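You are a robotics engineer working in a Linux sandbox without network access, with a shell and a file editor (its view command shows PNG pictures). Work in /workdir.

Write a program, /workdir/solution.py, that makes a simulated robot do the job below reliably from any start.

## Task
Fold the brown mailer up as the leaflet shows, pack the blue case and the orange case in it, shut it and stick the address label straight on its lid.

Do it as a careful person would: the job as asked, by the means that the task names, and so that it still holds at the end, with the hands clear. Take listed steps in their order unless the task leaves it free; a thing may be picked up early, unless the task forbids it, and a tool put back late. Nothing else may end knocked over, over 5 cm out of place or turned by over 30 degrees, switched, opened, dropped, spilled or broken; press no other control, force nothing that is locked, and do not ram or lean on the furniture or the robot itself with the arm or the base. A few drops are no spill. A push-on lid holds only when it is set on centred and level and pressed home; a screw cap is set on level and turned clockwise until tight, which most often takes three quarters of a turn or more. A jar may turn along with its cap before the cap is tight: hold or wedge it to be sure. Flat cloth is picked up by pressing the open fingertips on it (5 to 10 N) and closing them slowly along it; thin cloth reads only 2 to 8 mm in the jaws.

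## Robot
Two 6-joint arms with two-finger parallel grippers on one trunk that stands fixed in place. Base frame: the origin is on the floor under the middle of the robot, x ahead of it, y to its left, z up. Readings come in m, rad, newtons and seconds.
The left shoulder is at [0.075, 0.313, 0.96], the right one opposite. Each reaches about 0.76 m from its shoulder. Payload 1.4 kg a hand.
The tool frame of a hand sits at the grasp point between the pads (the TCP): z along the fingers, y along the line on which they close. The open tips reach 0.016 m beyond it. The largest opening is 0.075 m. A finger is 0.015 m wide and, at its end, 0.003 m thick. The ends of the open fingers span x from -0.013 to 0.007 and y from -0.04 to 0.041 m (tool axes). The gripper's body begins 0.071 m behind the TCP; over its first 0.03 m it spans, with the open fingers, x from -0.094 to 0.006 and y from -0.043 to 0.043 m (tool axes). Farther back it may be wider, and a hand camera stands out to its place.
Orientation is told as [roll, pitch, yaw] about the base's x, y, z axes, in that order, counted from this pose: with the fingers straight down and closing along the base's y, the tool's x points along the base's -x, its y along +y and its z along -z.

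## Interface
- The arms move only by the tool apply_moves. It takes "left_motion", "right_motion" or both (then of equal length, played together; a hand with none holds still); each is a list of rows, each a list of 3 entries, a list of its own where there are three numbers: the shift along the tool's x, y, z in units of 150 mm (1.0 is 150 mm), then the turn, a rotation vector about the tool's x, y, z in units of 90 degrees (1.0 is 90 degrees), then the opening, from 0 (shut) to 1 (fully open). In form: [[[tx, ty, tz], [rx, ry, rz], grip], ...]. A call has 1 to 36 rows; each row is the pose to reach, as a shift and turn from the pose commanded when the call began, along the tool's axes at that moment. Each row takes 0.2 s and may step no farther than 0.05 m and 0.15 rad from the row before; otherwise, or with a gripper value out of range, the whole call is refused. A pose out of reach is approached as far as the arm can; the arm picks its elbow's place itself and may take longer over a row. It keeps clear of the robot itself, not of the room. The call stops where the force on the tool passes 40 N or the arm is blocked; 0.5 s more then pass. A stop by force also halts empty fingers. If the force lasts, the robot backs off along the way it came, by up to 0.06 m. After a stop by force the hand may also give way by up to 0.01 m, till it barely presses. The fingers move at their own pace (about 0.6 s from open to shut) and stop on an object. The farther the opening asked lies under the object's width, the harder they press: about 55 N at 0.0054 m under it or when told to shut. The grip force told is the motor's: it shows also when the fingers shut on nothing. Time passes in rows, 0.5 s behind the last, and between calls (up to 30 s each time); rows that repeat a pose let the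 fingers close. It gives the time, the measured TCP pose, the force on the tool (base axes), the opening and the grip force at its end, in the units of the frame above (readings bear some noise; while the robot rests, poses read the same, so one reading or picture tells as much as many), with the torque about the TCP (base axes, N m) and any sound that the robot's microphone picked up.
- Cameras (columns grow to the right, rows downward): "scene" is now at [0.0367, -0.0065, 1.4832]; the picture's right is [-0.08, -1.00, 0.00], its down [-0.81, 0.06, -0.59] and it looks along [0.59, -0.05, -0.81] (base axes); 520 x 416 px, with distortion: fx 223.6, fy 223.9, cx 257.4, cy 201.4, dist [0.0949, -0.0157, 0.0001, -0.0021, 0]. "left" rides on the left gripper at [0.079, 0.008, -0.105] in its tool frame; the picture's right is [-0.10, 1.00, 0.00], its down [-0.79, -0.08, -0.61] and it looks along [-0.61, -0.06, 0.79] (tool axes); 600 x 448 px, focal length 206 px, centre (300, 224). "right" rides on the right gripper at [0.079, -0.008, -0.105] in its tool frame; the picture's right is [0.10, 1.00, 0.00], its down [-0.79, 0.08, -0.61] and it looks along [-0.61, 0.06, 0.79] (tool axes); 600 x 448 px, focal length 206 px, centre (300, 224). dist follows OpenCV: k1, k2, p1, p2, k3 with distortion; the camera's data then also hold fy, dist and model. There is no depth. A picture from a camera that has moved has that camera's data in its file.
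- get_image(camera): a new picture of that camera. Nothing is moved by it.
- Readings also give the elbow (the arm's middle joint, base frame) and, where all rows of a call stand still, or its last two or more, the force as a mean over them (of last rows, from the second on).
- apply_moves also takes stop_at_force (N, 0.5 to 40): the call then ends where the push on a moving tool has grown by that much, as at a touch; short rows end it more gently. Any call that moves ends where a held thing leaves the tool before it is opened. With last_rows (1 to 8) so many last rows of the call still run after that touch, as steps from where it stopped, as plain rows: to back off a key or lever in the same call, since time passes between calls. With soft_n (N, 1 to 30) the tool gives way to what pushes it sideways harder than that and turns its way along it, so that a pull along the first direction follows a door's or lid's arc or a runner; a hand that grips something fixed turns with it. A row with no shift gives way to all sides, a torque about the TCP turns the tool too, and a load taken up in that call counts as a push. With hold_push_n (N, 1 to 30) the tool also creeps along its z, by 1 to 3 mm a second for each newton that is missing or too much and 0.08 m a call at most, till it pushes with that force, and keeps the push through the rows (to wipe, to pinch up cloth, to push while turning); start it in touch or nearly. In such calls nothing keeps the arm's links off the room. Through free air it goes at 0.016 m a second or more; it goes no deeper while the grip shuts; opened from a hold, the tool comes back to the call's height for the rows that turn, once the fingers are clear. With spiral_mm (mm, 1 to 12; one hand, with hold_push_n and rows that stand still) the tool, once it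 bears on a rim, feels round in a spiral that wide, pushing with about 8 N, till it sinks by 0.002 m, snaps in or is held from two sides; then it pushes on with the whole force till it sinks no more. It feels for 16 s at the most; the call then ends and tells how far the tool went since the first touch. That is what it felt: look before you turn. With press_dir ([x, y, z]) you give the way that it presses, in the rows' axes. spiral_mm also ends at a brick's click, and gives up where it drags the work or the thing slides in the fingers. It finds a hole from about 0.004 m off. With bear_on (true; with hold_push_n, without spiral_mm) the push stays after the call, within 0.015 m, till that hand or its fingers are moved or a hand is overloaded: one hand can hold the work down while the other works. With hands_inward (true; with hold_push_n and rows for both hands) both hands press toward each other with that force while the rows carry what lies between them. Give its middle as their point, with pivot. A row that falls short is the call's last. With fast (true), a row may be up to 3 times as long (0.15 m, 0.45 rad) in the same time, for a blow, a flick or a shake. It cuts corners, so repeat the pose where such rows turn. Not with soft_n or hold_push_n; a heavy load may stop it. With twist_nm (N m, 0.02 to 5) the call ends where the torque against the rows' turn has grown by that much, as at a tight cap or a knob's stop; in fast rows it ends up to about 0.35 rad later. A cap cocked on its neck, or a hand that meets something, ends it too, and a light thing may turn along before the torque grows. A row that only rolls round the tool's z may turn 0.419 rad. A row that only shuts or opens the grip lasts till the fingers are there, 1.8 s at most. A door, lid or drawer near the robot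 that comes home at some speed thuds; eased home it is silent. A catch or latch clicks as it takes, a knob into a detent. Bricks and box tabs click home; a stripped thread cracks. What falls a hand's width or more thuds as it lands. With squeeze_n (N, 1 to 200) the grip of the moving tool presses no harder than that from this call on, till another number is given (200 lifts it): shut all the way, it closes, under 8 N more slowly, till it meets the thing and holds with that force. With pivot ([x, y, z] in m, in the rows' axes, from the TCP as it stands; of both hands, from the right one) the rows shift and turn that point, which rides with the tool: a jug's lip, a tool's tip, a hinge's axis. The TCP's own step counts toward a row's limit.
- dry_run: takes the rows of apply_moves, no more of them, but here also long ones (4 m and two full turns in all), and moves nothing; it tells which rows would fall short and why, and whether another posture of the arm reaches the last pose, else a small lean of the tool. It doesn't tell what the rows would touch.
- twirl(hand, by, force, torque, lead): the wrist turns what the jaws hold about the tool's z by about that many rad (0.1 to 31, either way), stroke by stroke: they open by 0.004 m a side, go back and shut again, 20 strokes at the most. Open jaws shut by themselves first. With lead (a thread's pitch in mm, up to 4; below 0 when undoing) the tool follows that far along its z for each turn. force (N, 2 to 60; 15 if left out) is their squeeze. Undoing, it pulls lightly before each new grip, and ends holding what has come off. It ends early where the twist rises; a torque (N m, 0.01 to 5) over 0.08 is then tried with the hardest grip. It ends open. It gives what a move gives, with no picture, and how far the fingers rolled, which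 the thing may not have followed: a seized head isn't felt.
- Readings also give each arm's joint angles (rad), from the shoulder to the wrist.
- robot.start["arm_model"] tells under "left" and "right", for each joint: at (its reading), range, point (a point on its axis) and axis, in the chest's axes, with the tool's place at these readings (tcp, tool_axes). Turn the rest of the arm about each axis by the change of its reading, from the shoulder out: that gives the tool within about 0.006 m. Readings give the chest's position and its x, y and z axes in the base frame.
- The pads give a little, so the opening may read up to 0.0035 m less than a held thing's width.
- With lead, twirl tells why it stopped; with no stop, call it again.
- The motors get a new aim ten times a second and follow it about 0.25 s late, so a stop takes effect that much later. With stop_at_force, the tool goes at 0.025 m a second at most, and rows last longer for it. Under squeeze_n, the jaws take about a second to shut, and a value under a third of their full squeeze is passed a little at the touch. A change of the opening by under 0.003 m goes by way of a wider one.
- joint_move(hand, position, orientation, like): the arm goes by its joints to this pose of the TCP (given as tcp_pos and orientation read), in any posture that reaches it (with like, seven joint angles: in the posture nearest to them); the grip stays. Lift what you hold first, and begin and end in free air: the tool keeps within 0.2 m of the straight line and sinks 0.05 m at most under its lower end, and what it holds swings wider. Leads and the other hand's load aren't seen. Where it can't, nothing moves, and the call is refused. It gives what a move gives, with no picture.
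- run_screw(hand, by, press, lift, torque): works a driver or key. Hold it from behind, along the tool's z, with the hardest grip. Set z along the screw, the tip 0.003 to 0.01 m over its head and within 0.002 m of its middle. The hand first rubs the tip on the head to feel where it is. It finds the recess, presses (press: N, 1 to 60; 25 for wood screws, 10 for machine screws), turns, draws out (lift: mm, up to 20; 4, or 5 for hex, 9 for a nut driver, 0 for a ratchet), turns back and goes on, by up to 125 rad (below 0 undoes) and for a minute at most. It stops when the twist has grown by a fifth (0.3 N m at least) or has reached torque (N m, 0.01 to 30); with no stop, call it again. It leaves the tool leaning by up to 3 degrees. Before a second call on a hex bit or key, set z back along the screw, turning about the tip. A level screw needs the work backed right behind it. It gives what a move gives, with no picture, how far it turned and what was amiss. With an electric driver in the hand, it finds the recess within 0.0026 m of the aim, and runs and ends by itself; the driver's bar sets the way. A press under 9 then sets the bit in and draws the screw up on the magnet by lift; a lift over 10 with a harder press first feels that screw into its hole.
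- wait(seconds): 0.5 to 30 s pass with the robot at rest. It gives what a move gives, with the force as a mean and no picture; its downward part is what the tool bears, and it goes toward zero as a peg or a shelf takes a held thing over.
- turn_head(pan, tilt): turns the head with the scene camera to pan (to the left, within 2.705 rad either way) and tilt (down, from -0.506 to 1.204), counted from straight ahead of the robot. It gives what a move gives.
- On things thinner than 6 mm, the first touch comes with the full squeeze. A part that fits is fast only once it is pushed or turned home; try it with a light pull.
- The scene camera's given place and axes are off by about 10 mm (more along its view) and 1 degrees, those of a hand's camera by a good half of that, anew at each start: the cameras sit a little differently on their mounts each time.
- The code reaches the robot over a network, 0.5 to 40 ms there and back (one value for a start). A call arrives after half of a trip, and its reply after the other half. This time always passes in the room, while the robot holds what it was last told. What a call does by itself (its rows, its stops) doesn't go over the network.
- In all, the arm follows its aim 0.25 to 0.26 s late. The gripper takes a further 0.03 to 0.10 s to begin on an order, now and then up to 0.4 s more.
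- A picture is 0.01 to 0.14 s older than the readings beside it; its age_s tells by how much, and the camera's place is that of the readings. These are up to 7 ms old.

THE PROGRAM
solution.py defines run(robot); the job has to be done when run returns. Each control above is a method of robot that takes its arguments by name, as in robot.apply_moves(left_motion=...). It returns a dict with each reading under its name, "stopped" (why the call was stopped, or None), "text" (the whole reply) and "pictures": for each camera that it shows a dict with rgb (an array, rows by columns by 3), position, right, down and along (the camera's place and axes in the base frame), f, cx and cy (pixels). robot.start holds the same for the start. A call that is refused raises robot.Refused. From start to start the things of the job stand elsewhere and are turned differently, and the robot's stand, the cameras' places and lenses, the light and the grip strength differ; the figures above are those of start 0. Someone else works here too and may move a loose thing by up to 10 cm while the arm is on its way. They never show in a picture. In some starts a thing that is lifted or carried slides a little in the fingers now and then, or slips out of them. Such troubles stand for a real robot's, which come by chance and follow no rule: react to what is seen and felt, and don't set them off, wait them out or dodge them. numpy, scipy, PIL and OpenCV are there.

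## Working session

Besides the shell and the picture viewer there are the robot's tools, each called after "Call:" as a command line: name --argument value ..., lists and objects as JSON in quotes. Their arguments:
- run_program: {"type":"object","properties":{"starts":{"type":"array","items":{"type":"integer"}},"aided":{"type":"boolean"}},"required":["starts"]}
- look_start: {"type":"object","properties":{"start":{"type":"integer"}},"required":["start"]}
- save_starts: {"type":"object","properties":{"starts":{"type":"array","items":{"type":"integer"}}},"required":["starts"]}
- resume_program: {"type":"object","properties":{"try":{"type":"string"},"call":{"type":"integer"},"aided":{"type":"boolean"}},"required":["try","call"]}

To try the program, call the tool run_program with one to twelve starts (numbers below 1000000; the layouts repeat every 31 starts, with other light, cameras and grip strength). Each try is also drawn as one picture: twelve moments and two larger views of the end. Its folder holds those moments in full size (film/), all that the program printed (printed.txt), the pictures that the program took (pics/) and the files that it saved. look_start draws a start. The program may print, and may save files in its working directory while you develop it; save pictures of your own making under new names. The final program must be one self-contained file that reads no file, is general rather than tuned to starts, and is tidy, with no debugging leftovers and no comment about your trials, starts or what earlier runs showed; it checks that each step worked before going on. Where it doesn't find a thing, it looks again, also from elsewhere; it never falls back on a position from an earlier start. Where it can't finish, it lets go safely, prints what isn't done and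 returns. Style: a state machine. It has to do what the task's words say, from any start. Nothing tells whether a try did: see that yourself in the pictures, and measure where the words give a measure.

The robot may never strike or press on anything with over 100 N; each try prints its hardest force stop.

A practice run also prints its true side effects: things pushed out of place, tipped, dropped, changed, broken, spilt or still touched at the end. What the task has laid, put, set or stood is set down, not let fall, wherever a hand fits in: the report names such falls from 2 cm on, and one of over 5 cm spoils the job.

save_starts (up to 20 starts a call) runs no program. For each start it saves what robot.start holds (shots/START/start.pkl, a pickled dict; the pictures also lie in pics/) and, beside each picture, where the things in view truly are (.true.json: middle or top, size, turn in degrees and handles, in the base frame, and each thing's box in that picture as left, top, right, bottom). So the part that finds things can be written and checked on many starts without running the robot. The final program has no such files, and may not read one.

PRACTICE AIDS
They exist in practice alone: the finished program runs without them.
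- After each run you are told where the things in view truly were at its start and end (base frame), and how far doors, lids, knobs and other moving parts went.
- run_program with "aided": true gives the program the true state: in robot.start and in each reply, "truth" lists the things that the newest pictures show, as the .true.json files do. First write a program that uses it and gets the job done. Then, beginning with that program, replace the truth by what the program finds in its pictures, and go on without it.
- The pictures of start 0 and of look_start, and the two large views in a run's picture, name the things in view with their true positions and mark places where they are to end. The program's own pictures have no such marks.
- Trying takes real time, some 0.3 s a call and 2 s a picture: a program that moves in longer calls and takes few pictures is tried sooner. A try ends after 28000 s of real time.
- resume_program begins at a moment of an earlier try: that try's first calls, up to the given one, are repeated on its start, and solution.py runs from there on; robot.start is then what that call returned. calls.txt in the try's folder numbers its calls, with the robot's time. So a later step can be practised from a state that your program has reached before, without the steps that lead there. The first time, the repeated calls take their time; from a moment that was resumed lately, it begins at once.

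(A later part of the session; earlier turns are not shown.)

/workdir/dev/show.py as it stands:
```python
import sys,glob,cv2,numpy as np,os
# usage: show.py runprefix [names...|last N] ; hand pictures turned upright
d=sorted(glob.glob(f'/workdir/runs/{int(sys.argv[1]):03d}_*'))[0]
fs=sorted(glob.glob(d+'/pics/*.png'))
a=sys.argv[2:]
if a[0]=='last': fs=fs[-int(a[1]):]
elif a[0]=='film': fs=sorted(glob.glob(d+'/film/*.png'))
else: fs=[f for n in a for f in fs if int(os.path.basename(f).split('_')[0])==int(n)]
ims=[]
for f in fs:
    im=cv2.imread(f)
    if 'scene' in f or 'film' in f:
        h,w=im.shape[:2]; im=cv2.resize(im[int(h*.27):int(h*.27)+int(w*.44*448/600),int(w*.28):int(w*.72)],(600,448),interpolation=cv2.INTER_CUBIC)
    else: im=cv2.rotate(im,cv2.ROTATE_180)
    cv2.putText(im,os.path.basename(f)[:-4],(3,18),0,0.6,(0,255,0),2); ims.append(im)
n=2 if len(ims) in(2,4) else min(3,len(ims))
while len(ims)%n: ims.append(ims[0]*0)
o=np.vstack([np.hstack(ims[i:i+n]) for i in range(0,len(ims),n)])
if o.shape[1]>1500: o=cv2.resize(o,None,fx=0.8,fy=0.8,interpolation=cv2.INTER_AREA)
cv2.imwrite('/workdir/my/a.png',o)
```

Call:
resume_program --try "runs/072_start13" --call 276 --aided true

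```text
start 13: the program ran to its end; ended at 586 s after 38 calls; force stops 0; side effects: none; picture: runs/073_start13/film.png
truly, at the start (base frame, m): brown mailer middle [0.431, -0.007, 0.741], turned -88.0 degrees; blue case middle [0.578, 0.268, 0.748], turned 11.0 degrees; brown mailer inside top [0.435, -0.006, 0.743], turned -88.0 degrees; orange case middle [0.593, 0.175, 0.748], turned 90.0 degrees; address label middle [0.512, -0.339, 0.815], turned -79.0 degrees; brown mailer right front ear middle [0.359, -0.11, 0.741], turned to -0.0 degrees (shut 90.0, open 0.0); brown mailer right outer wall middle [0.434, -0.118, 0.741], turned to -0.0 degrees (shut 90.0, open 0.0); brown mailer front wall middle [0.354, -0.009, 0.741], turned to 0.0 degrees (shut 90.0, open 0.0); brown mailer right wall top middle [0.435, -0.148, 0.741], turned to -0.0 degrees (shut 90.0, open 0.0); brown mailer left front ear middle [0.352, 0.092, 0.741], turned to -0.0 degrees (shut 90.0, open 0.0); brown mailer right inner wall middle [0.436, -0.178, 0.741], turned to -0.0 degrees (shut 90.0, open 0.0); brown mailer left inner wall middle [0.426, 0.165, 0.741], turned to -0.0 degrees (shut 90.0, open 0.0); brown mailer left wall top middle [0.427, 0.135, 0.741], turned to -0.0 degrees (shut 90.0, open 0.0); brown mailer left outer wall middle [0.428, 0.104, 0.741], turned to -0.0 degrees (shut 90.0, open 0.0); brown mailer right back ear middle [0.51, -0.106, 0.741], turned to 0.0 degrees (shut 90.0, open 0.0); brown mailer back wall middle [0.508, -0.004, 0.741], turned to -0.0 degrees (shut 90.0, open 0.0)
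truly, at the end (base frame, m): brown mailer middle [0.374, 0.075, 0.741], turned -87.0 degrees; blue case middle [0.367, 0.107, 0.751], turned 93.0 degrees; brown mailer inside top [0.378, 0.076, 0.743], turned -87.0 degrees; orange case middle [0.372, 0.047, 0.751], turned 93.0 degrees; address label middle [0.512, -0.339, 0.815], turned -79.0 degrees; yellow lead middle [0.363, 0.462, 0.743]; green lead middle [0.445, 0.462, 0.743]; yellow plug middle [0.34, 0.588, 0.748], turned 4.0 degrees; yellow plug middle [0.386, 0.588, 0.748], turned 175.0 degrees; green plug middle [0.424, 0.588, 0.747], turned 179.0 degrees; brown mailer left lid wing middle [0.382, 0.145, 0.823], turned to 99.1 degrees (shut 90.0, open 0.0); brown mailer left wall top middle [0.369, 0.156, 0.797], turned to 79.9 degrees (shut 90.0, open 0.0); green plug middle [0.47, 0.588, 0.747], turned 11.0 degrees; brown mailer left front ear middle [0.337, 0.154, 0.77], turned to 89.4 degrees (shut 90.0, open 0.0); brown mailer left outer wall middle [0.369, 0.159, 0.769], turned to 89.5 degrees (shut 90.0, open 0.0); label feeder middle [0.559, -0.33, 0.777], turned -79.0 degrees
truly, parts that move: brown mailer right front ear turns from 90 (shut) to 0 (open) degrees: -0 at the start, -0 to 89.5 on the way, 89.4 at the end; brown mailer right outer wall turns from 90 (shut) to 0 (open) degrees: -0 at the start, -0 to 89.4 on the way, 89.4 at the end; brown mailer front wall turns from 90 (shut) to 0 (open) degrees: 0 at the start, 0 to 82 on the way, 81.6 at the end; brown mailer right wall top turns from 90 (shut) to 0 (open) degrees: -0 at the start, -0 to 83.4 on the way, 83.2 at the end; brown mailer left front ear turns from 90 (shut) to 0 (open) degrees: -0 at the start, -0 to 89.4 on the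 way, 89.4 at the end; brown mailer right inner wall turns from 90 (shut) to 0 (open) degrees: -0 at the start, -0 to 96 on the way, 96 at the end; brown mailer left inner wall turns from 90 (shut) to 0 (open) degrees: -0 at the start, -0 to 99.2 on the way, 99.2 at the end; brown mailer left wall top turns from 90 (shut) to 0 (open) degrees: -0 at the start, -0 to 80 on the way, 79.9 at the end
```

```bash
cd /workdir && ./l | sed -E 's/ (l|r)(be|fe|i|o|t) [0-9]+//g'; python dev/show.py 73 last 6
```

```text
flap 35 r tip [ 25.2  76.  156.5] lag [ 0.2 -3.  -0.7] F [-2.  1.  5.] g2.3/52 back 82 flap 46 lw 99 lid -1.7 rw 98 | m 1 3 0 z3 t3
flap 55 r tip [ 25.1  92.7 148.3] lag [0.1 1.1 0.2] F [-1.  0.  5.] g2.3/52 back 82 flap 75 front 82 lw 99 lid -2.4 rw 98 | m 1 4 0 z9 t10
flap 72 r tip [ 25.   96.8 143.8] lag [0.  0.9 2. ] F [ 1. -1.  4.] g2.3/52 back 82 flap 95 front 82 lw 99 lid -2.8 rw 98 | m 1 4 0 z11 t12
flap 85 r tip [ 25.3  98.7 140.8] lag [0.2 0.6 3.4] F [-0. -0.  5.] g2.3/52 back 82 flap 110 front 82 lw 99 lid -2.9 rw 98 | m 1 4 0 z11 t13
bent r tip [ 57.5  12.9 191.5] lag [-2.4 -0.3 -0.6] F [-1.  0. -0.] g59.9/0 back 82 flap 54 front 82 lw 99 lid 0.6 rw 98 | m 0 3 0 
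kept bent t 536.0
hem (83, 5, 78.0) l tip [-12.6  27.8 164.3] lag [-0.7  3.   0.5] F [-0. -1.  1.] g74.5/0 back 82 flap 72 lw 99 lid 9 rw 98 | m 0 0 0 
hem (83, 8, 95) l tip [-13.3  20.5 151.8] lag [-1.3  3.   0.6] F [-1. -0.  2.] g67.5/0 back 82 flap 91 lw 99 lid 12 rw 98 | m 0 0 0 
hem (83, 8, 112) l tip [-12.9  23.9 145.1] lag [-1.   4.6  4.9] F [-1.  4.  5.] g48.8/0 back 82 flap 107 lw 99 lid 10 rw 98 | m 0 0 0 
vee (84, 8, 130) l tip [-12.3  31.3 142.9] lag [-0.5  4.1 11.5] F [-1.  0.  6.] g27.5/3 back 82 flap 115 lw 99 lid 6.5 rw 98 | m 0 0 0 
vee (85, 10, 140) l tip [-12.1  31.1 142.3] lag [-0.3  5.  16.1] F [-1.  1.  9.] g24.5/5 back 82 flap 117 lw 99 lid 8 rw 98 | m 0 0 0 
vee (90, 20, 140) l tip [-12.8  13.  134.7] lag [-1.   8.2 18. ] F [-3. -1. 11.] g24.3/3 back 82 flap 117 lw 99 lid 21 rw 98 | m 0 0 0 
vee (90, 32, 140) l tip [-10.4 -16.3 109.9] lag [ 1.5 -8.7  3.1] F [-2. -2.  5.] g23.9/3 back 82 flap 117 front 82 lw 99 lid 48 rw 98 | m 0 0 0 
vee (90, 45, 132) l tip [-10.5 -26.3  95.7] lag [ 1.4 -5.3  2.7] F [ 0. -0.  2.] g27.7/4 back 83 flap 114 front 82 lw 99 lid 57 rw 98 | m 0 0 0 
vee (90, 56, 120) l tip [-11.1 -40.5  78. ] lag [ 0.9 -6.8 -0.9] F [-0. -1.  4.] g36.5/2 back 83 flap 93 front 82 lw 99 lid 70 rw 98 | m 0 2 -1 
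vee (90, 65, 110) l tip [-10.7 -44.3  70.8] lag [ 1.2 -3.6 -0.9] F [ 0. -0.  3.] g36.5/2 back 83 flap 87 front 82 lw 99 lid 76 rw 98 | m 0 2 -1 
vee (90, 73, 104) l tip [-11.7 -47.8  56.5] lag [ 0.3 -1.6 -1.9] F [ 1. -2.  3.] g47.7/1 back 83 flap 86 front 82 lw 99 lid 84 rw 98 | m 0 2 -1 
kept tucked t 553.5
lid l tip [-12.4   3.3  84. ] lag [ 0.1 11.9  7.8] F [-2.  2.  6.] g74.6/0 back 83 flap 87 front 82 lw 99 lid 74 rw 98 | m -0 -9 0 
lid 82 l tip [-12.6   3.9  83.4] lag [ 0.3 14.1 12.5] F [-2.  1.  9.] g74.5/0 back 83 flap 91 front 82 lw 99 lid 73 rw 98 | m 1 -9 0 
lid 90 l tip [-10.9   7.4  79.6] lag [ 2.  18.5 16.3] F [-2. -0. 10.] g75.0/0 back 83 flap 82 front 82 lw 99 lid 65 rw 98 | m 1 -10 0 
lid 91 l tip [-12.3   6.7  77.3] lag [ 0.6 17.8 15. ] F [-2. -1. 16.] g74.9/0 back 83 flap 82 front 82 lw 99 lid 65 rw 98 | m 1 -10 0 
kept pressed t 557.9
free l tip [-11.7 -45.8 137.8] lag [0.3 0.5 1.4] F [-1.  0. -1.] g75.0/0 back 83 flap 67 front 82 lw 99 lid 44 rw 98 | m -1 -26 3 
end lw 99 | m -1 -26 3 
later lw 99 | m -1 -26 3 
kept shut t 586.1
314 586.1 s get_image
```

```bash
cd /workdir; ls; wc -l src/* dev/*.py; cat mk.sh; cat /tmp/e5.py
```

```text
__pycache__
dev
l
mk.sh
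my
pics
runs
shots
solution.py
src
start0
   95 src/a_geom.py
  138 src/b_rig.py
  121 src/c_model.py
  108 src/d_plan.py
   81 dev/base0.py
   28 dev/cal.py
   13 dev/cal2.py
   32 dev/fake.py
   25 dev/kin0.py
   11 dev/lay.py
   10 dev/opt.py
   20 dev/show.py
   16 dev/stiff.py
   21 dev/t1.py
   64 dev/t2.py
   34 dev/t3.py
   34 dev/t4.py
   14 dev/t5.py
   37 dev/t6.py
   13 dev/t7.py
   18 dev/t8.py
   13 dev/t9.py
   43 dev/view.py
  539 dev/x.py
 1528 total
#!/bin/bash
# experiment build: library + dev helpers + stdin, then a kinematic smoke test
cd /workdir; cat - > /tmp/exp.py; cat src/[a-d]_*.py dev/x.py /tmp/exp.py > solution.py; python dev/fake.py $1 2>&1 | tail -${2:-25}
def run(robot):
    b=X(robot,CAL[13]); b.restore('/workdir/runs/072_start13/wings.pkl'); b.watch=('front','back','lid')
    bend_flap(b,'right'); b.park('right'); relocate(b); b.keep('bent')
    hem(b,'left'); b.m=b.m.folded({'lid':80*DEG,'flap':90*DEG}); b.park(); b.pic('scene'); b.rep('end'); b.take(robot.wait(seconds=20)); b.pic('scene'); b.rep('later'); b.keep('shut')
```

```bash
cd /workdir; cat src/a_geom.py src/b_rig.py src/c_model.py src/d_plan.py
```

```text
import cv2
import numpy as np
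from scipy.ndimage import gaussian_filter1d
from scipy.optimize import least_squares
from scipy.sparse.csgraph import dijkstra
from scipy.spatial.transform import Rotation

# ---------------------------------------------------------------- geometry

TABLE = 0.74
HANDS = ("left", "right")
SIDE = {"left": 1, "right": -1}
OTHER = {"left": "right", "right": "left"}
DOWN = np.diag([-1.0, 1.0, -1.0])
EX, EY, EZ = np.eye(3)
DEG = np.pi / 180


def rot_x(a):
    c, s = np.cos(a), np.sin(a)
    return np.array([[1, 0, 0], [0, c, -s], [0, s, c]])


def rot_y(a):
    c, s = np.cos(a), np.sin(a)
    return np.array([[c, 0, s], [0, 1, 0], [-s, 0, c]])


def rot_z(a):
    c, s = np.cos(a), np.sin(a)
    return np.array([[c, -s, 0], [s, c, 0], [0, 0, 1]])


def rot(vector):
    return cv2.Rodrigues(np.asarray(vector, float))[0]


def rotvec(R):
    return Rotation.from_matrix(R).as_rotvec()


def unit(v):
    v = np.asarray(v, float)
    return v / np.linalg.norm(v)


def wrap(a, period=2 * np.pi):
    return (a + period / 2) % period - period / 2


def aim(fingers, camera_side):
    """Tool axes with the fingers along one direction and the camera toward another."""
    z = unit(fingers)
    y = unit(np.cross(z, camera_side))
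    return np.array([np.cross(y, z), y, z]).T


# ---------------------------------------------------------------- arm kinematics

Q_LOW = np.array([-2.583, -1.536, 0.45, -1.536, 0.035, -2.059])
Q_HIGH = np.array([3.019, 2.059, 3.054, 1.536, 3.107, 2.059])
UPPER, FORE, FORE_BEND = 0.264, np.hypot(0.245, 0.06), np.arctan2(0.06, 0.245)
WRIST = np.array([0.044, 0, 0.1663])


def shoulder(hand):
    return np.array([0.06, 0.3 * SIDE[hand], 0.96])


def joints_for(hand, p, R):
    """Joint angles that give a tool pose, or come nearest to it."""
    s = SIDE[hand]
    w = p - R @ WRIST - shoulder(hand)
    pan = np.arctan2(w[1], w[0])
    M = rot_z(-pan) @ R @ DOWN
    pitch, lean, roll = np.arctan2(M[0, 2], M[2, 2]), -np.arcsin(M[1, 2]), np.arctan2(M[1, 0], M[1, 1])
    r, z = np.hypot(w[0], w[1]) - 0.02 + 0.074 * np.sin(pitch), w[2] + 0.074 * np.cos(pitch)
    bend = np.arccos(np.clip((r * r + z * z - UPPER ** 2 - FORE ** 2) / (2 * UPPER * FORE), -1, 1))
    q2 = np.arctan2(r, z) - np.arctan2(FORE * np.sin(bend), UPPER + FORE * np.cos(bend))
    q3 = bend + FORE_BEND
    return np.array([-s * pan, q2, q3, pitch - q2 - q3 + np.pi, np.pi / 2 + s * lean, s * roll])


def chain(hand, q):
    """Tool position and axes at some joint angles, with a point on each joint's axis and its direction."""
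    s = SIDE[hand]
    R = rot_z(-s * q[0])
    points, axes = [shoulder(hand), shoulder(hand) + R @ [0.02, 0, 0]], [-s * EZ] + [R[:, 1]] * 3
    for angle, link in ((q[1], [0, 0, UPPER]), (q[2] - np.pi / 2, [0.245, 0, 0.06]), (q[3] - np.pi / 2, [0, 0, -0.074])):
        R = R @ rot_y(angle)
        points.append(points[-1] + R @ link)
    axes.append(s * R[:, 0])
    R = R @ rot_x(s * (q[4] - np.pi / 2)) @ rot_z(s * q[5])
    axes.append(s * R[:, 2])
    return points[-1] + R @ DOWN @ WRIST, R @ DOWN, np.array(points + points[-1:]), np.array(axes)


# ---------------------------------------------------------------- moving the arms

OPENING = 0.075
TIP = 0.016
STIFFNESS = np.array([80.0, 80.0, 80.0, 11.0, 10.0, 10.0])
FRICTION_LAG = np.array([3.0, 7.5, 6.0, 4.5, 4.5, 4.5]) * 1e-3


class Trouble(Exception):
    """A step could not be done."""


class Way:
    """A waypoint: true tool position and axes, the opening, and the force that the fingertips are to exert."""

    def __init__(self, p, R, grip, push=(0, 0, 0)):
        self.p, self.R, self.grip, self.push = np.array(p, float), R, grip, np.array(push, float)

    def but(self, shift=(0, 0, 0), grip=None, push=None):
        return Way(self.p + shift, self.R, self.grip if grip is None else grip, self.push if push is None else push)

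    def toward(self, other, t):
        return Way(self.p + (other.p - self.p) * t, self.R @ rot(rotvec(self.R.T @ other.R) * t),
                   self.grip + (other.grip - self.grip) * t, self.push + (other.push - self.push) * t)


def at_tip(point, R, grip=0.0, finger=0, push=(0, 0, 0)):
    """The waypoint that puts the end of a finger (+1, -1; 0 for their middle) at a point."""
    return Way(point - R @ [0, finger * grip * OPENING / 2, TIP], R, grip, push)


class Arm:
    """One arm: what it was last told, and how its readings map to where it truly is."""

    def __init__(self, hand, reply):
        self.hand = hand
        self.offsets, self.shift = np.zeros(6), np.zeros(3)
        self.mount_p, self.mount_R = np.zeros(3), np.eye(3)
        self.trend = np.zeros(6)
        self.update(reply)
        self.resync(self.gap / OPENING)

    def update(self, reply):
        h = self.hand
        self.read = (np.array(reply[h + "_tcp_pos"], float),
                     Rotation.from_euler("xyz", reply[h + "_orientation"]).as_matrix() @ DOWN)
        self.force = np.array(reply[h + "_wrist_force"], float)
        self.gap = float(reply[h + "_finger_gap"])

    def resync(self, grip):
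        self.told = self.read
        self.goal = Way(*self.pose, min(grip, 1.0))
        self.last_q = joints_for(self.hand, *self.read)

    @property
    def pose(self):
        p, R = chain(self.hand, joints_for(self.hand, *self.read) + self.offsets)[:2]
        return p + self.shift, R

    def tip(self, finger=0):
        p, R = self.pose
        return p + R @ [0, finger * self.gap / 2, TIP]

    def joint_margin(self, way):
        q = joints_for(self.hand, way.p - self.shift, way.R) - self.offsets
        return min((q - Q_LOW).min(), (Q_HIGH - q).min())

    def order(self, way):
        """The pose to command for a waypoint, allowing for the joints' offsets, softness and friction."""
        q = joints_for(self.hand, way.p - self.shift, way.R)
        p, R, points, axes = chain(self.hand, q)
        torque = np.sum(axes * np.cross(p + R[:, 2] * TIP - points, way.push), 1)
        q = q - self.offsets + torque / STIFFNESS
        self.trend = np.clip(self.trend + (q - self.last_q) / FRICTION_LAG, -1, 1)
        self.last_q = q
        return chain(self.hand, q + self.trend * FRICTION_LAG)[:2]


class Rig:
    """Both arms and the cameras."""

    def __init__(self, robot):
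        self.robot = robot
        self.reply = robot.start
        self.arms = {h: Arm(h, robot.start) for h in HANDS}

    def __getitem__(self, hand):
        return self.arms[hand]

    def take(self, reply):
        self.reply = reply
        for arm in self.arms.values():
            arm.update(reply)

    def move(self, paths, step=0.035, turn=0.11, ramp=2.0, rest=0, **options):
        """Lead one or both hands through waypoints, in step with each other. Tells whether they got there."""
        paths = {h: path if isinstance(path, list) else [path] for h, path in paths.items()}
        last = {h: self[h].goal for h in paths}
        ways = []
        for i in range(max(map(len, paths.values()))):
            goal = {h: path[min(i, len(path) - 1)] for h, path in paths.items()}
            n = max(max(np.linalg.norm(goal[h].p - last[h].p) / step, np.linalg.norm(rotvec(last[h].R.T @ goal[h].R)) / turn,
                        np.linalg.norm(goal[h].push - last[h].push) / ramp) for h in paths)
            n = max(1, int(np.ceil(n - 1e-6)))
            ways += [{h: last[h].toward(goal[h], k / n) for h in paths} for k in range(1, n + 1)]
            last = goal
        rows, before = [], {h: Way(*self[h].told, self[h].goal.grip) for h in paths}
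        for way in ways + ways[-1:] * rest:
            row = {h: Way(*self[h].order(way[h]), way[h].grip) for h in paths}
            n = max(max(np.linalg.norm(row[h].p - before[h].p) / 0.049,
                        np.linalg.norm(rotvec(before[h].R.T @ row[h].R)) / 0.148) for h in paths)
            n = max(1, int(np.ceil(n)))
            rows += [{h: before[h].toward(row[h], k / n) for h in paths} for k in range(1, n + 1)]
            before = row
        for first in range(0, len(rows), 36):
            if not self._play(rows[first:first + 36], options):
                return False
        for h in paths:
            self[h].goal = last[h]
        return True

    def _play(self, rows, options):
        motion = {}
        for h in rows[0]:
            p, R = self[h].told
            motion[h + "_motion"] = [[(R.T @ (row[h].p - p) / 0.15).tolist(), (rotvec(R.T @ row[h].R) / (np.pi / 2)).tolist(),
                                      float(np.clip(row[h].grip, 0, 1))] for row in rows]
        self.take(self.robot.apply_moves(**motion, **options))
        text = self.reply["text"]
        done = self.reply["stopped"] is None and "out of reach" not in text and "robot's body" not in text
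        for h, row in rows[-1].items():
            if done:
                self[h].told = row.p, row.R
            else:
                self[h].resync(row.grip)
        return done


# ---------------------------------------------------------------- shapes of the mailer and the arms

CARD = 0.003
FLOOR_X, FLOOR_Y, EAR_X, WALL = 83.3, 49.4, 80.0, 55.2
LID_X, LID_Y, FLAP_Y = 72.0, 104.7, 200.2


def both_ways(half):
    return half + [(-x, y) for x, y in half[::-1] if x]


def panel_table():
    """Each panel: its parent, a point and the axis of its crease, and its outline in the flat blank (mm)."""
    panels = {
        "floor": (None, (0, 0), EX, both_ways([(FLOOR_X, -FLOOR_Y), (FLOOR_X, FLOOR_Y)])),
        "front": ("floor", (0, -FLOOR_Y), -EX, both_ways([(0, -93.5), (8, -97), (12, -104), (80, -104), (80, -FLOOR_Y)])),
        "back": ("floor", (0, FLOOR_Y), EX, both_ways([(80, FLOOR_Y), (80, LID_Y)])),
        "lid": ("back", (0, LID_Y), EX, both_ways([(LID_X, LID_Y), (LID_X, FLAP_Y)])),
        "flap": ("lid", (0, FLAP_Y), EX, both_ways([(67.3, FLAP_Y), (67.3, 225), (64.5, 237), (57, 245), (45, 248)]))}
    ear = [(80, 52.7), (120, 52.7), (124.3, 57), (124.3, 87), (100, 101), (80, 102.5)]
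    at_sides = {
        "front ear": ("front", EAR_X, [(x, -y) for x, y in ear[::-1]]),
        "back ear": ("back", EAR_X, ear),
        "outer": ("floor", FLOOR_X, [(FLOOR_X, -51.2), (138.5, -51.2), (138.5, 51.2), (FLOOR_X, 51.2)]),
        "top": ("outer", 138.5, [(138.5, -47), (145, -47), (145, 47), (138.5, 47)]),
        "inner": ("top", 145, [(145, -46.7), (198.3, -44), (198.3, -9), (201, -9), (201, 9), (198.3, 9), (198.3, 44), (145, 46.7)]),
        "wing": ("lid", LID_X, [(72, 107), (80, 108), (90, 113.5), (105, 128.5), (117, 147), (117, 176.5), (72, 193)])}
    for hand in HANDS:
        s = -SIDE[hand]
        for name, (parent, crease, outline) in at_sides.items():
            parent = parent if parent in panels else hand + " " + parent
            panels[hand + " " + name] = (parent, (s * crease, 0), -s * EY, [(s * x, y) for x, y in outline[::s]])
    return {name: (parent, np.array([*point, 500 * CARD]) / 1000, axis, np.array([[x, y, 500 * CARD] for x, y in outline]) / 1000)
            for name, (parent, point, axis, outline) in panels.items()}


PANELS = panel_table()


class Mailer:
    """Where the mailer is and how far each crease is folded. Its x runs to its right side, its y to the lid."""

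    def __init__(self, x, y, yaw, folds=None):
        self.x, self.y, self.yaw = x, y, yaw
        self.folds = dict.fromkeys(PANELS, 0.0) | (folds or {})

    @property
    def middle(self):
        return np.array([self.x, self.y, TABLE])

    def at(self, x, y, z):
        """A point given in the mailer's own millimetres."""
        return self.middle + self.way(x, y, z) / 1000

    def way(self, x, y, z):
        return rot_z(self.yaw) @ np.array([x, y, z], float)

    def aim(self, fingers, camera_side):
        return rot_z(self.yaw) @ aim(fingers, camera_side)

    def own(self, point):
        return (point - self.middle) @ rot_z(self.yaw) * 1000

    def folded(self, folds):
        return Mailer(self.x, self.y, self.yaw, self.folds | folds)

    def frames(self):
        """For each panel the turn and shift that take it from the flat blank to its place in the room."""
        frames = {None: (rot_z(self.yaw), self.middle)}
        for name, (parent, point, axis, _) in PANELS.items():
            R, t = frames[parent]
            turn = rot(axis * self.folds[name])
            frames[name] = R @ turn, t + R @ (point - turn @ point)
        del frames[None]
        return frames

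    def outlines(self):
        return {name: PANELS[name][3] @ R.T + t for name, (R, t) in self.frames().items()}


def polygon_distance(points, outline):
    """Distance of plane points from a polygon, below zero inside it."""
    a, d = outline[None, :, :2], (np.roll(outline, -1, 0) - outline)[None, :, :2]
    w = points[:, None, :2] - a
    t = np.clip(np.sum(w * d, 2) / np.sum(d * d, 2), 0, 1)
    distance = np.linalg.norm(w - t[..., None] * d, axis=2).min(1)
    crossing = ((w[..., 1] < 0) != (w[..., 1] < d[..., 1])) & (w[..., 0] < w[..., 1] * d[..., 0] / (d[..., 1] + 1e-12))
    return np.where(crossing.sum(1) % 2, -distance, distance)


def finger_balls():
    """Balls (x, y, z, radius) that fill one finger, with its pad in the plane y = 0."""
    balls = []
    for z, flare in ((14.5, -7), (11, -11), (6, -16), (0, -21), (-8, -28), (-18, -37), (-30, -49), (-44, -66), (-60, -90)):
        r = min(1.5 + 0.13 * (14.5 - z), 11)
        balls += [(x, r, z, r) for x in np.linspace(flare + r, 6 - r, 2 + int((6 - flare) / (2 * r + 2)))]
    return np.array(balls + [(x, 11, -78, 13) for x in np.linspace(-81, -7, 4)]) / 1000


FINGER_BALLS = finger_balls()
HAND_BALLS = np.array([(x, y, -86, 16) for x in (-78, -55, -32, -10) for y in (-28, -9, 9, 28)]
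                      + [(-44, 0, z, 31) for z in (-112, -135, -160, -185)]
                      + [(x, 0, -105, 12) for x in (0, 20, 40, 60)] + [(82, 0, -115, 27)]) / 1000


def arm_balls(hand, way):
    """Balls that fill an arm at a waypoint."""
    finger = FINGER_BALLS + [0, way.grip * OPENING / 2, 0, 0]
    balls = np.vstack([finger, finger * [1, -1, 1, 1], HAND_BALLS])
    balls[:, :3] = balls[:, :3] @ way.R.T + way.p
    points, axes = chain(hand, joints_for(hand, way.p, way.R))[2:]
    outward = SIDE[hand] * axes[4]
    links = [(*(points[4] + outward * d), 0.033) for d in (0.04, 0.065)] + [(*(points[3] + points[4]) / 2 + outward * 0.035, 0.036)]
    links += [(*(points[3] + (points[2] - points[3]) * t), 0.042 + 0.015 * t) for t in np.linspace(0, 1, 8)]
    return np.vstack([balls, links])


def gap_between(a, b):
    return (np.linalg.norm(a[:, None, :3] - b[None, :, :3], axis=2) - a[:, 3:] - b[:, 3]).min()


# ---------------------------------------------------------------- finding a way through the room

PARK = {h: Way([0.3, 0.42 * SIDE[h], 1.0], DOWN, 1.0) for h in HANDS}
TRUNK_X, TRUNK_Z = 0.16, 0.87


class Block:
    """An upright box: the middle of its top, its length along its own x and y, and its turn."""

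    def __init__(self, top, size, yaw):
        self.top, self.size, self.yaw = np.array(top, float), np.array(size, float), yaw

    def distance(self, points):
        own = (points - self.top) @ rot_z(self.yaw)
        out = np.c_[abs(own[:, :2]) - self.size / 2, own[:, 2]]
        return np.linalg.norm(np.maximum(out, 0), axis=1) + np.minimum(out.max(1), 0)


class Space:
    """What one arm has to keep clear of."""

    def __init__(self, arm, blocks, mailer=None, other=None):
        self.arm, self.hand, self.blocks = arm, arm.hand, dict(blocks)
        self.frames = mailer.frames() if mailer else {}
        self.other = arm_balls(OTHER[arm.hand], other) if other else None

    def gaps(self, way):
        """The room that is left at a waypoint, to each thing."""
        balls = arm_balls(self.hand, way)
        points, radius = balls[:, :3], balls[:, 3]
        gaps = {"joints": 0.4 * self.arm.joint_margin(way), "table": (points[:, 2] - radius).min() - TABLE,
                "trunk": (np.maximum(points[:, 0] - TRUNK_X, points[:, 2] - TRUNK_Z) - radius).min() + 0.01}
        for name, block in self.blocks.items():
            gaps[name] = (block.distance(points) - radius).min()
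        for name, (R, t) in self.frames.items():
            own = (points - t) @ R
            height = abs(own[:, 2] - CARD / 2)
            near = height - radius < 0.04
            if near.any():
                aside = np.maximum(polygon_distance(own[near], PANELS[name][3]), 0)
                gaps[name] = (np.hypot(aside, height[near]) - radius[near]).min() - CARD / 2
        if self.other is not None:
            gaps["other arm"] = gap_between(balls, self.other) - 0.01
        return gaps

    def gap(self, way, but=()):
        return min(gap for name, gap in self.gaps(way).items() if name not in but)

    def line(self, a, b):
        """Waypoints from one pose to another: straight for the tool when they are close, else for the joints."""
        qa, qb = joints_for(self.hand, a.p, a.R), joints_for(self.hand, b.p, b.R)
        n = int(max(np.linalg.norm(b.p - a.p) / 0.025, abs(qb - qa).max() / 0.09)) + 1
        steps = np.linspace(0, 1, n + 1)[1:]
        if abs(qb - qa).max() < 0.9 and np.allclose(a.R, b.R):
            return [a.toward(b, t) for t in steps]
        return [Way(*chain(self.hand, qa + (qb - qa) * t)[:2], a.grip + (b.grip - a.grip) * t) for t in steps]

    def route(self, start, goal, margin=0.02):
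        """A short clear chain of lines between two poses: by way of poses above and behind them, else of random ones."""
        if self.arm.joint_margin(goal) < -0.02:
            raise Trouble("a pose is out of the %s arm's reach" % self.hand)
        ends = [(end, min(margin, self.gap(end) - 0.002)) for end in (start, goal)]

        def clear(way):
            return self.gap(way) >= min([margin] + [gap + 0.1 * np.linalg.norm(way.p - end.p) for end, gap in ends])

        detours = [end.but(EZ * up - end.R[:, 2] * back + EY * SIDE[self.hand] * out) for end in (start, goal)
                   for up, back, out in ((0.04, 0, 0), (0, 0.05, 0), (0.04, 0.08, 0), (0.1, 0, 0), (0.05, 0.02, 0.1))]
        detours += [Way([x, y * SIDE[self.hand], z], DOWN, goal.grip) for x, y, z in ((0.3, 0.42, 1.0), (0.33, 0.25, 0.95))]
        nodes, checked = [start, goal], {}
        random = np.random.default_rng(0)
        qa, qb = joints_for(self.hand, start.p, start.R), joints_for(self.hand, goal.p, goal.R)
        for spread in (0.1, 0.2, 0.3, 0.5, 0.7, 0):
            nodes += [way for way in detours if clear(way)]
            ways = self._search(nodes, checked, clear)
            if ways:
                return ways
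            detours = [Way(*chain(self.hand, np.clip(qa + (qb - qa) * t + random.normal(0, spread, 6), Q_LOW + 0.08, Q_HIGH - 0.08))[:2],
                           goal.grip) for t in np.clip(random.uniform(-0.3, 1.3, 30), 0, 1)]
        raise Trouble("the %s arm finds no clear way" % self.hand)

    def _search(self, nodes, checked, clear):
        """The shortest way from the first node to the second, testing lines only as they come into question."""
        joints = np.array([joints_for(self.hand, way.p, way.R) for way in nodes]) * [1.5, 1.5, 1.5, 1, 1, 0.4]
        cost = np.linalg.norm(joints[:, None] - joints, axis=2) + 0.2
        for leg in checked:
            if not checked[leg]:
                cost[leg] = np.inf
        for _ in range(120):
            length, before = dijkstra(cost, indices=0, return_predecessors=True)
            if not np.isfinite(length[1]):
                break
            legs, i = [], 1
            while i:
                legs.insert(0, (before[i], i))
                i = before[i]
            for leg in legs:
                if leg not in checked:
                    ways = self.line(nodes[leg[0]], nodes[leg[1]])
                    order = sorted(range(len(ways)), key=lambda k: (k % 4, k))
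                    checked[leg] = ways if all(clear(ways[k]) for k in order) else None
                if not checked[leg]:
                    cost[leg] = np.inf
                    break
            else:
                return [way for leg in legs for way in checked[leg]]
```

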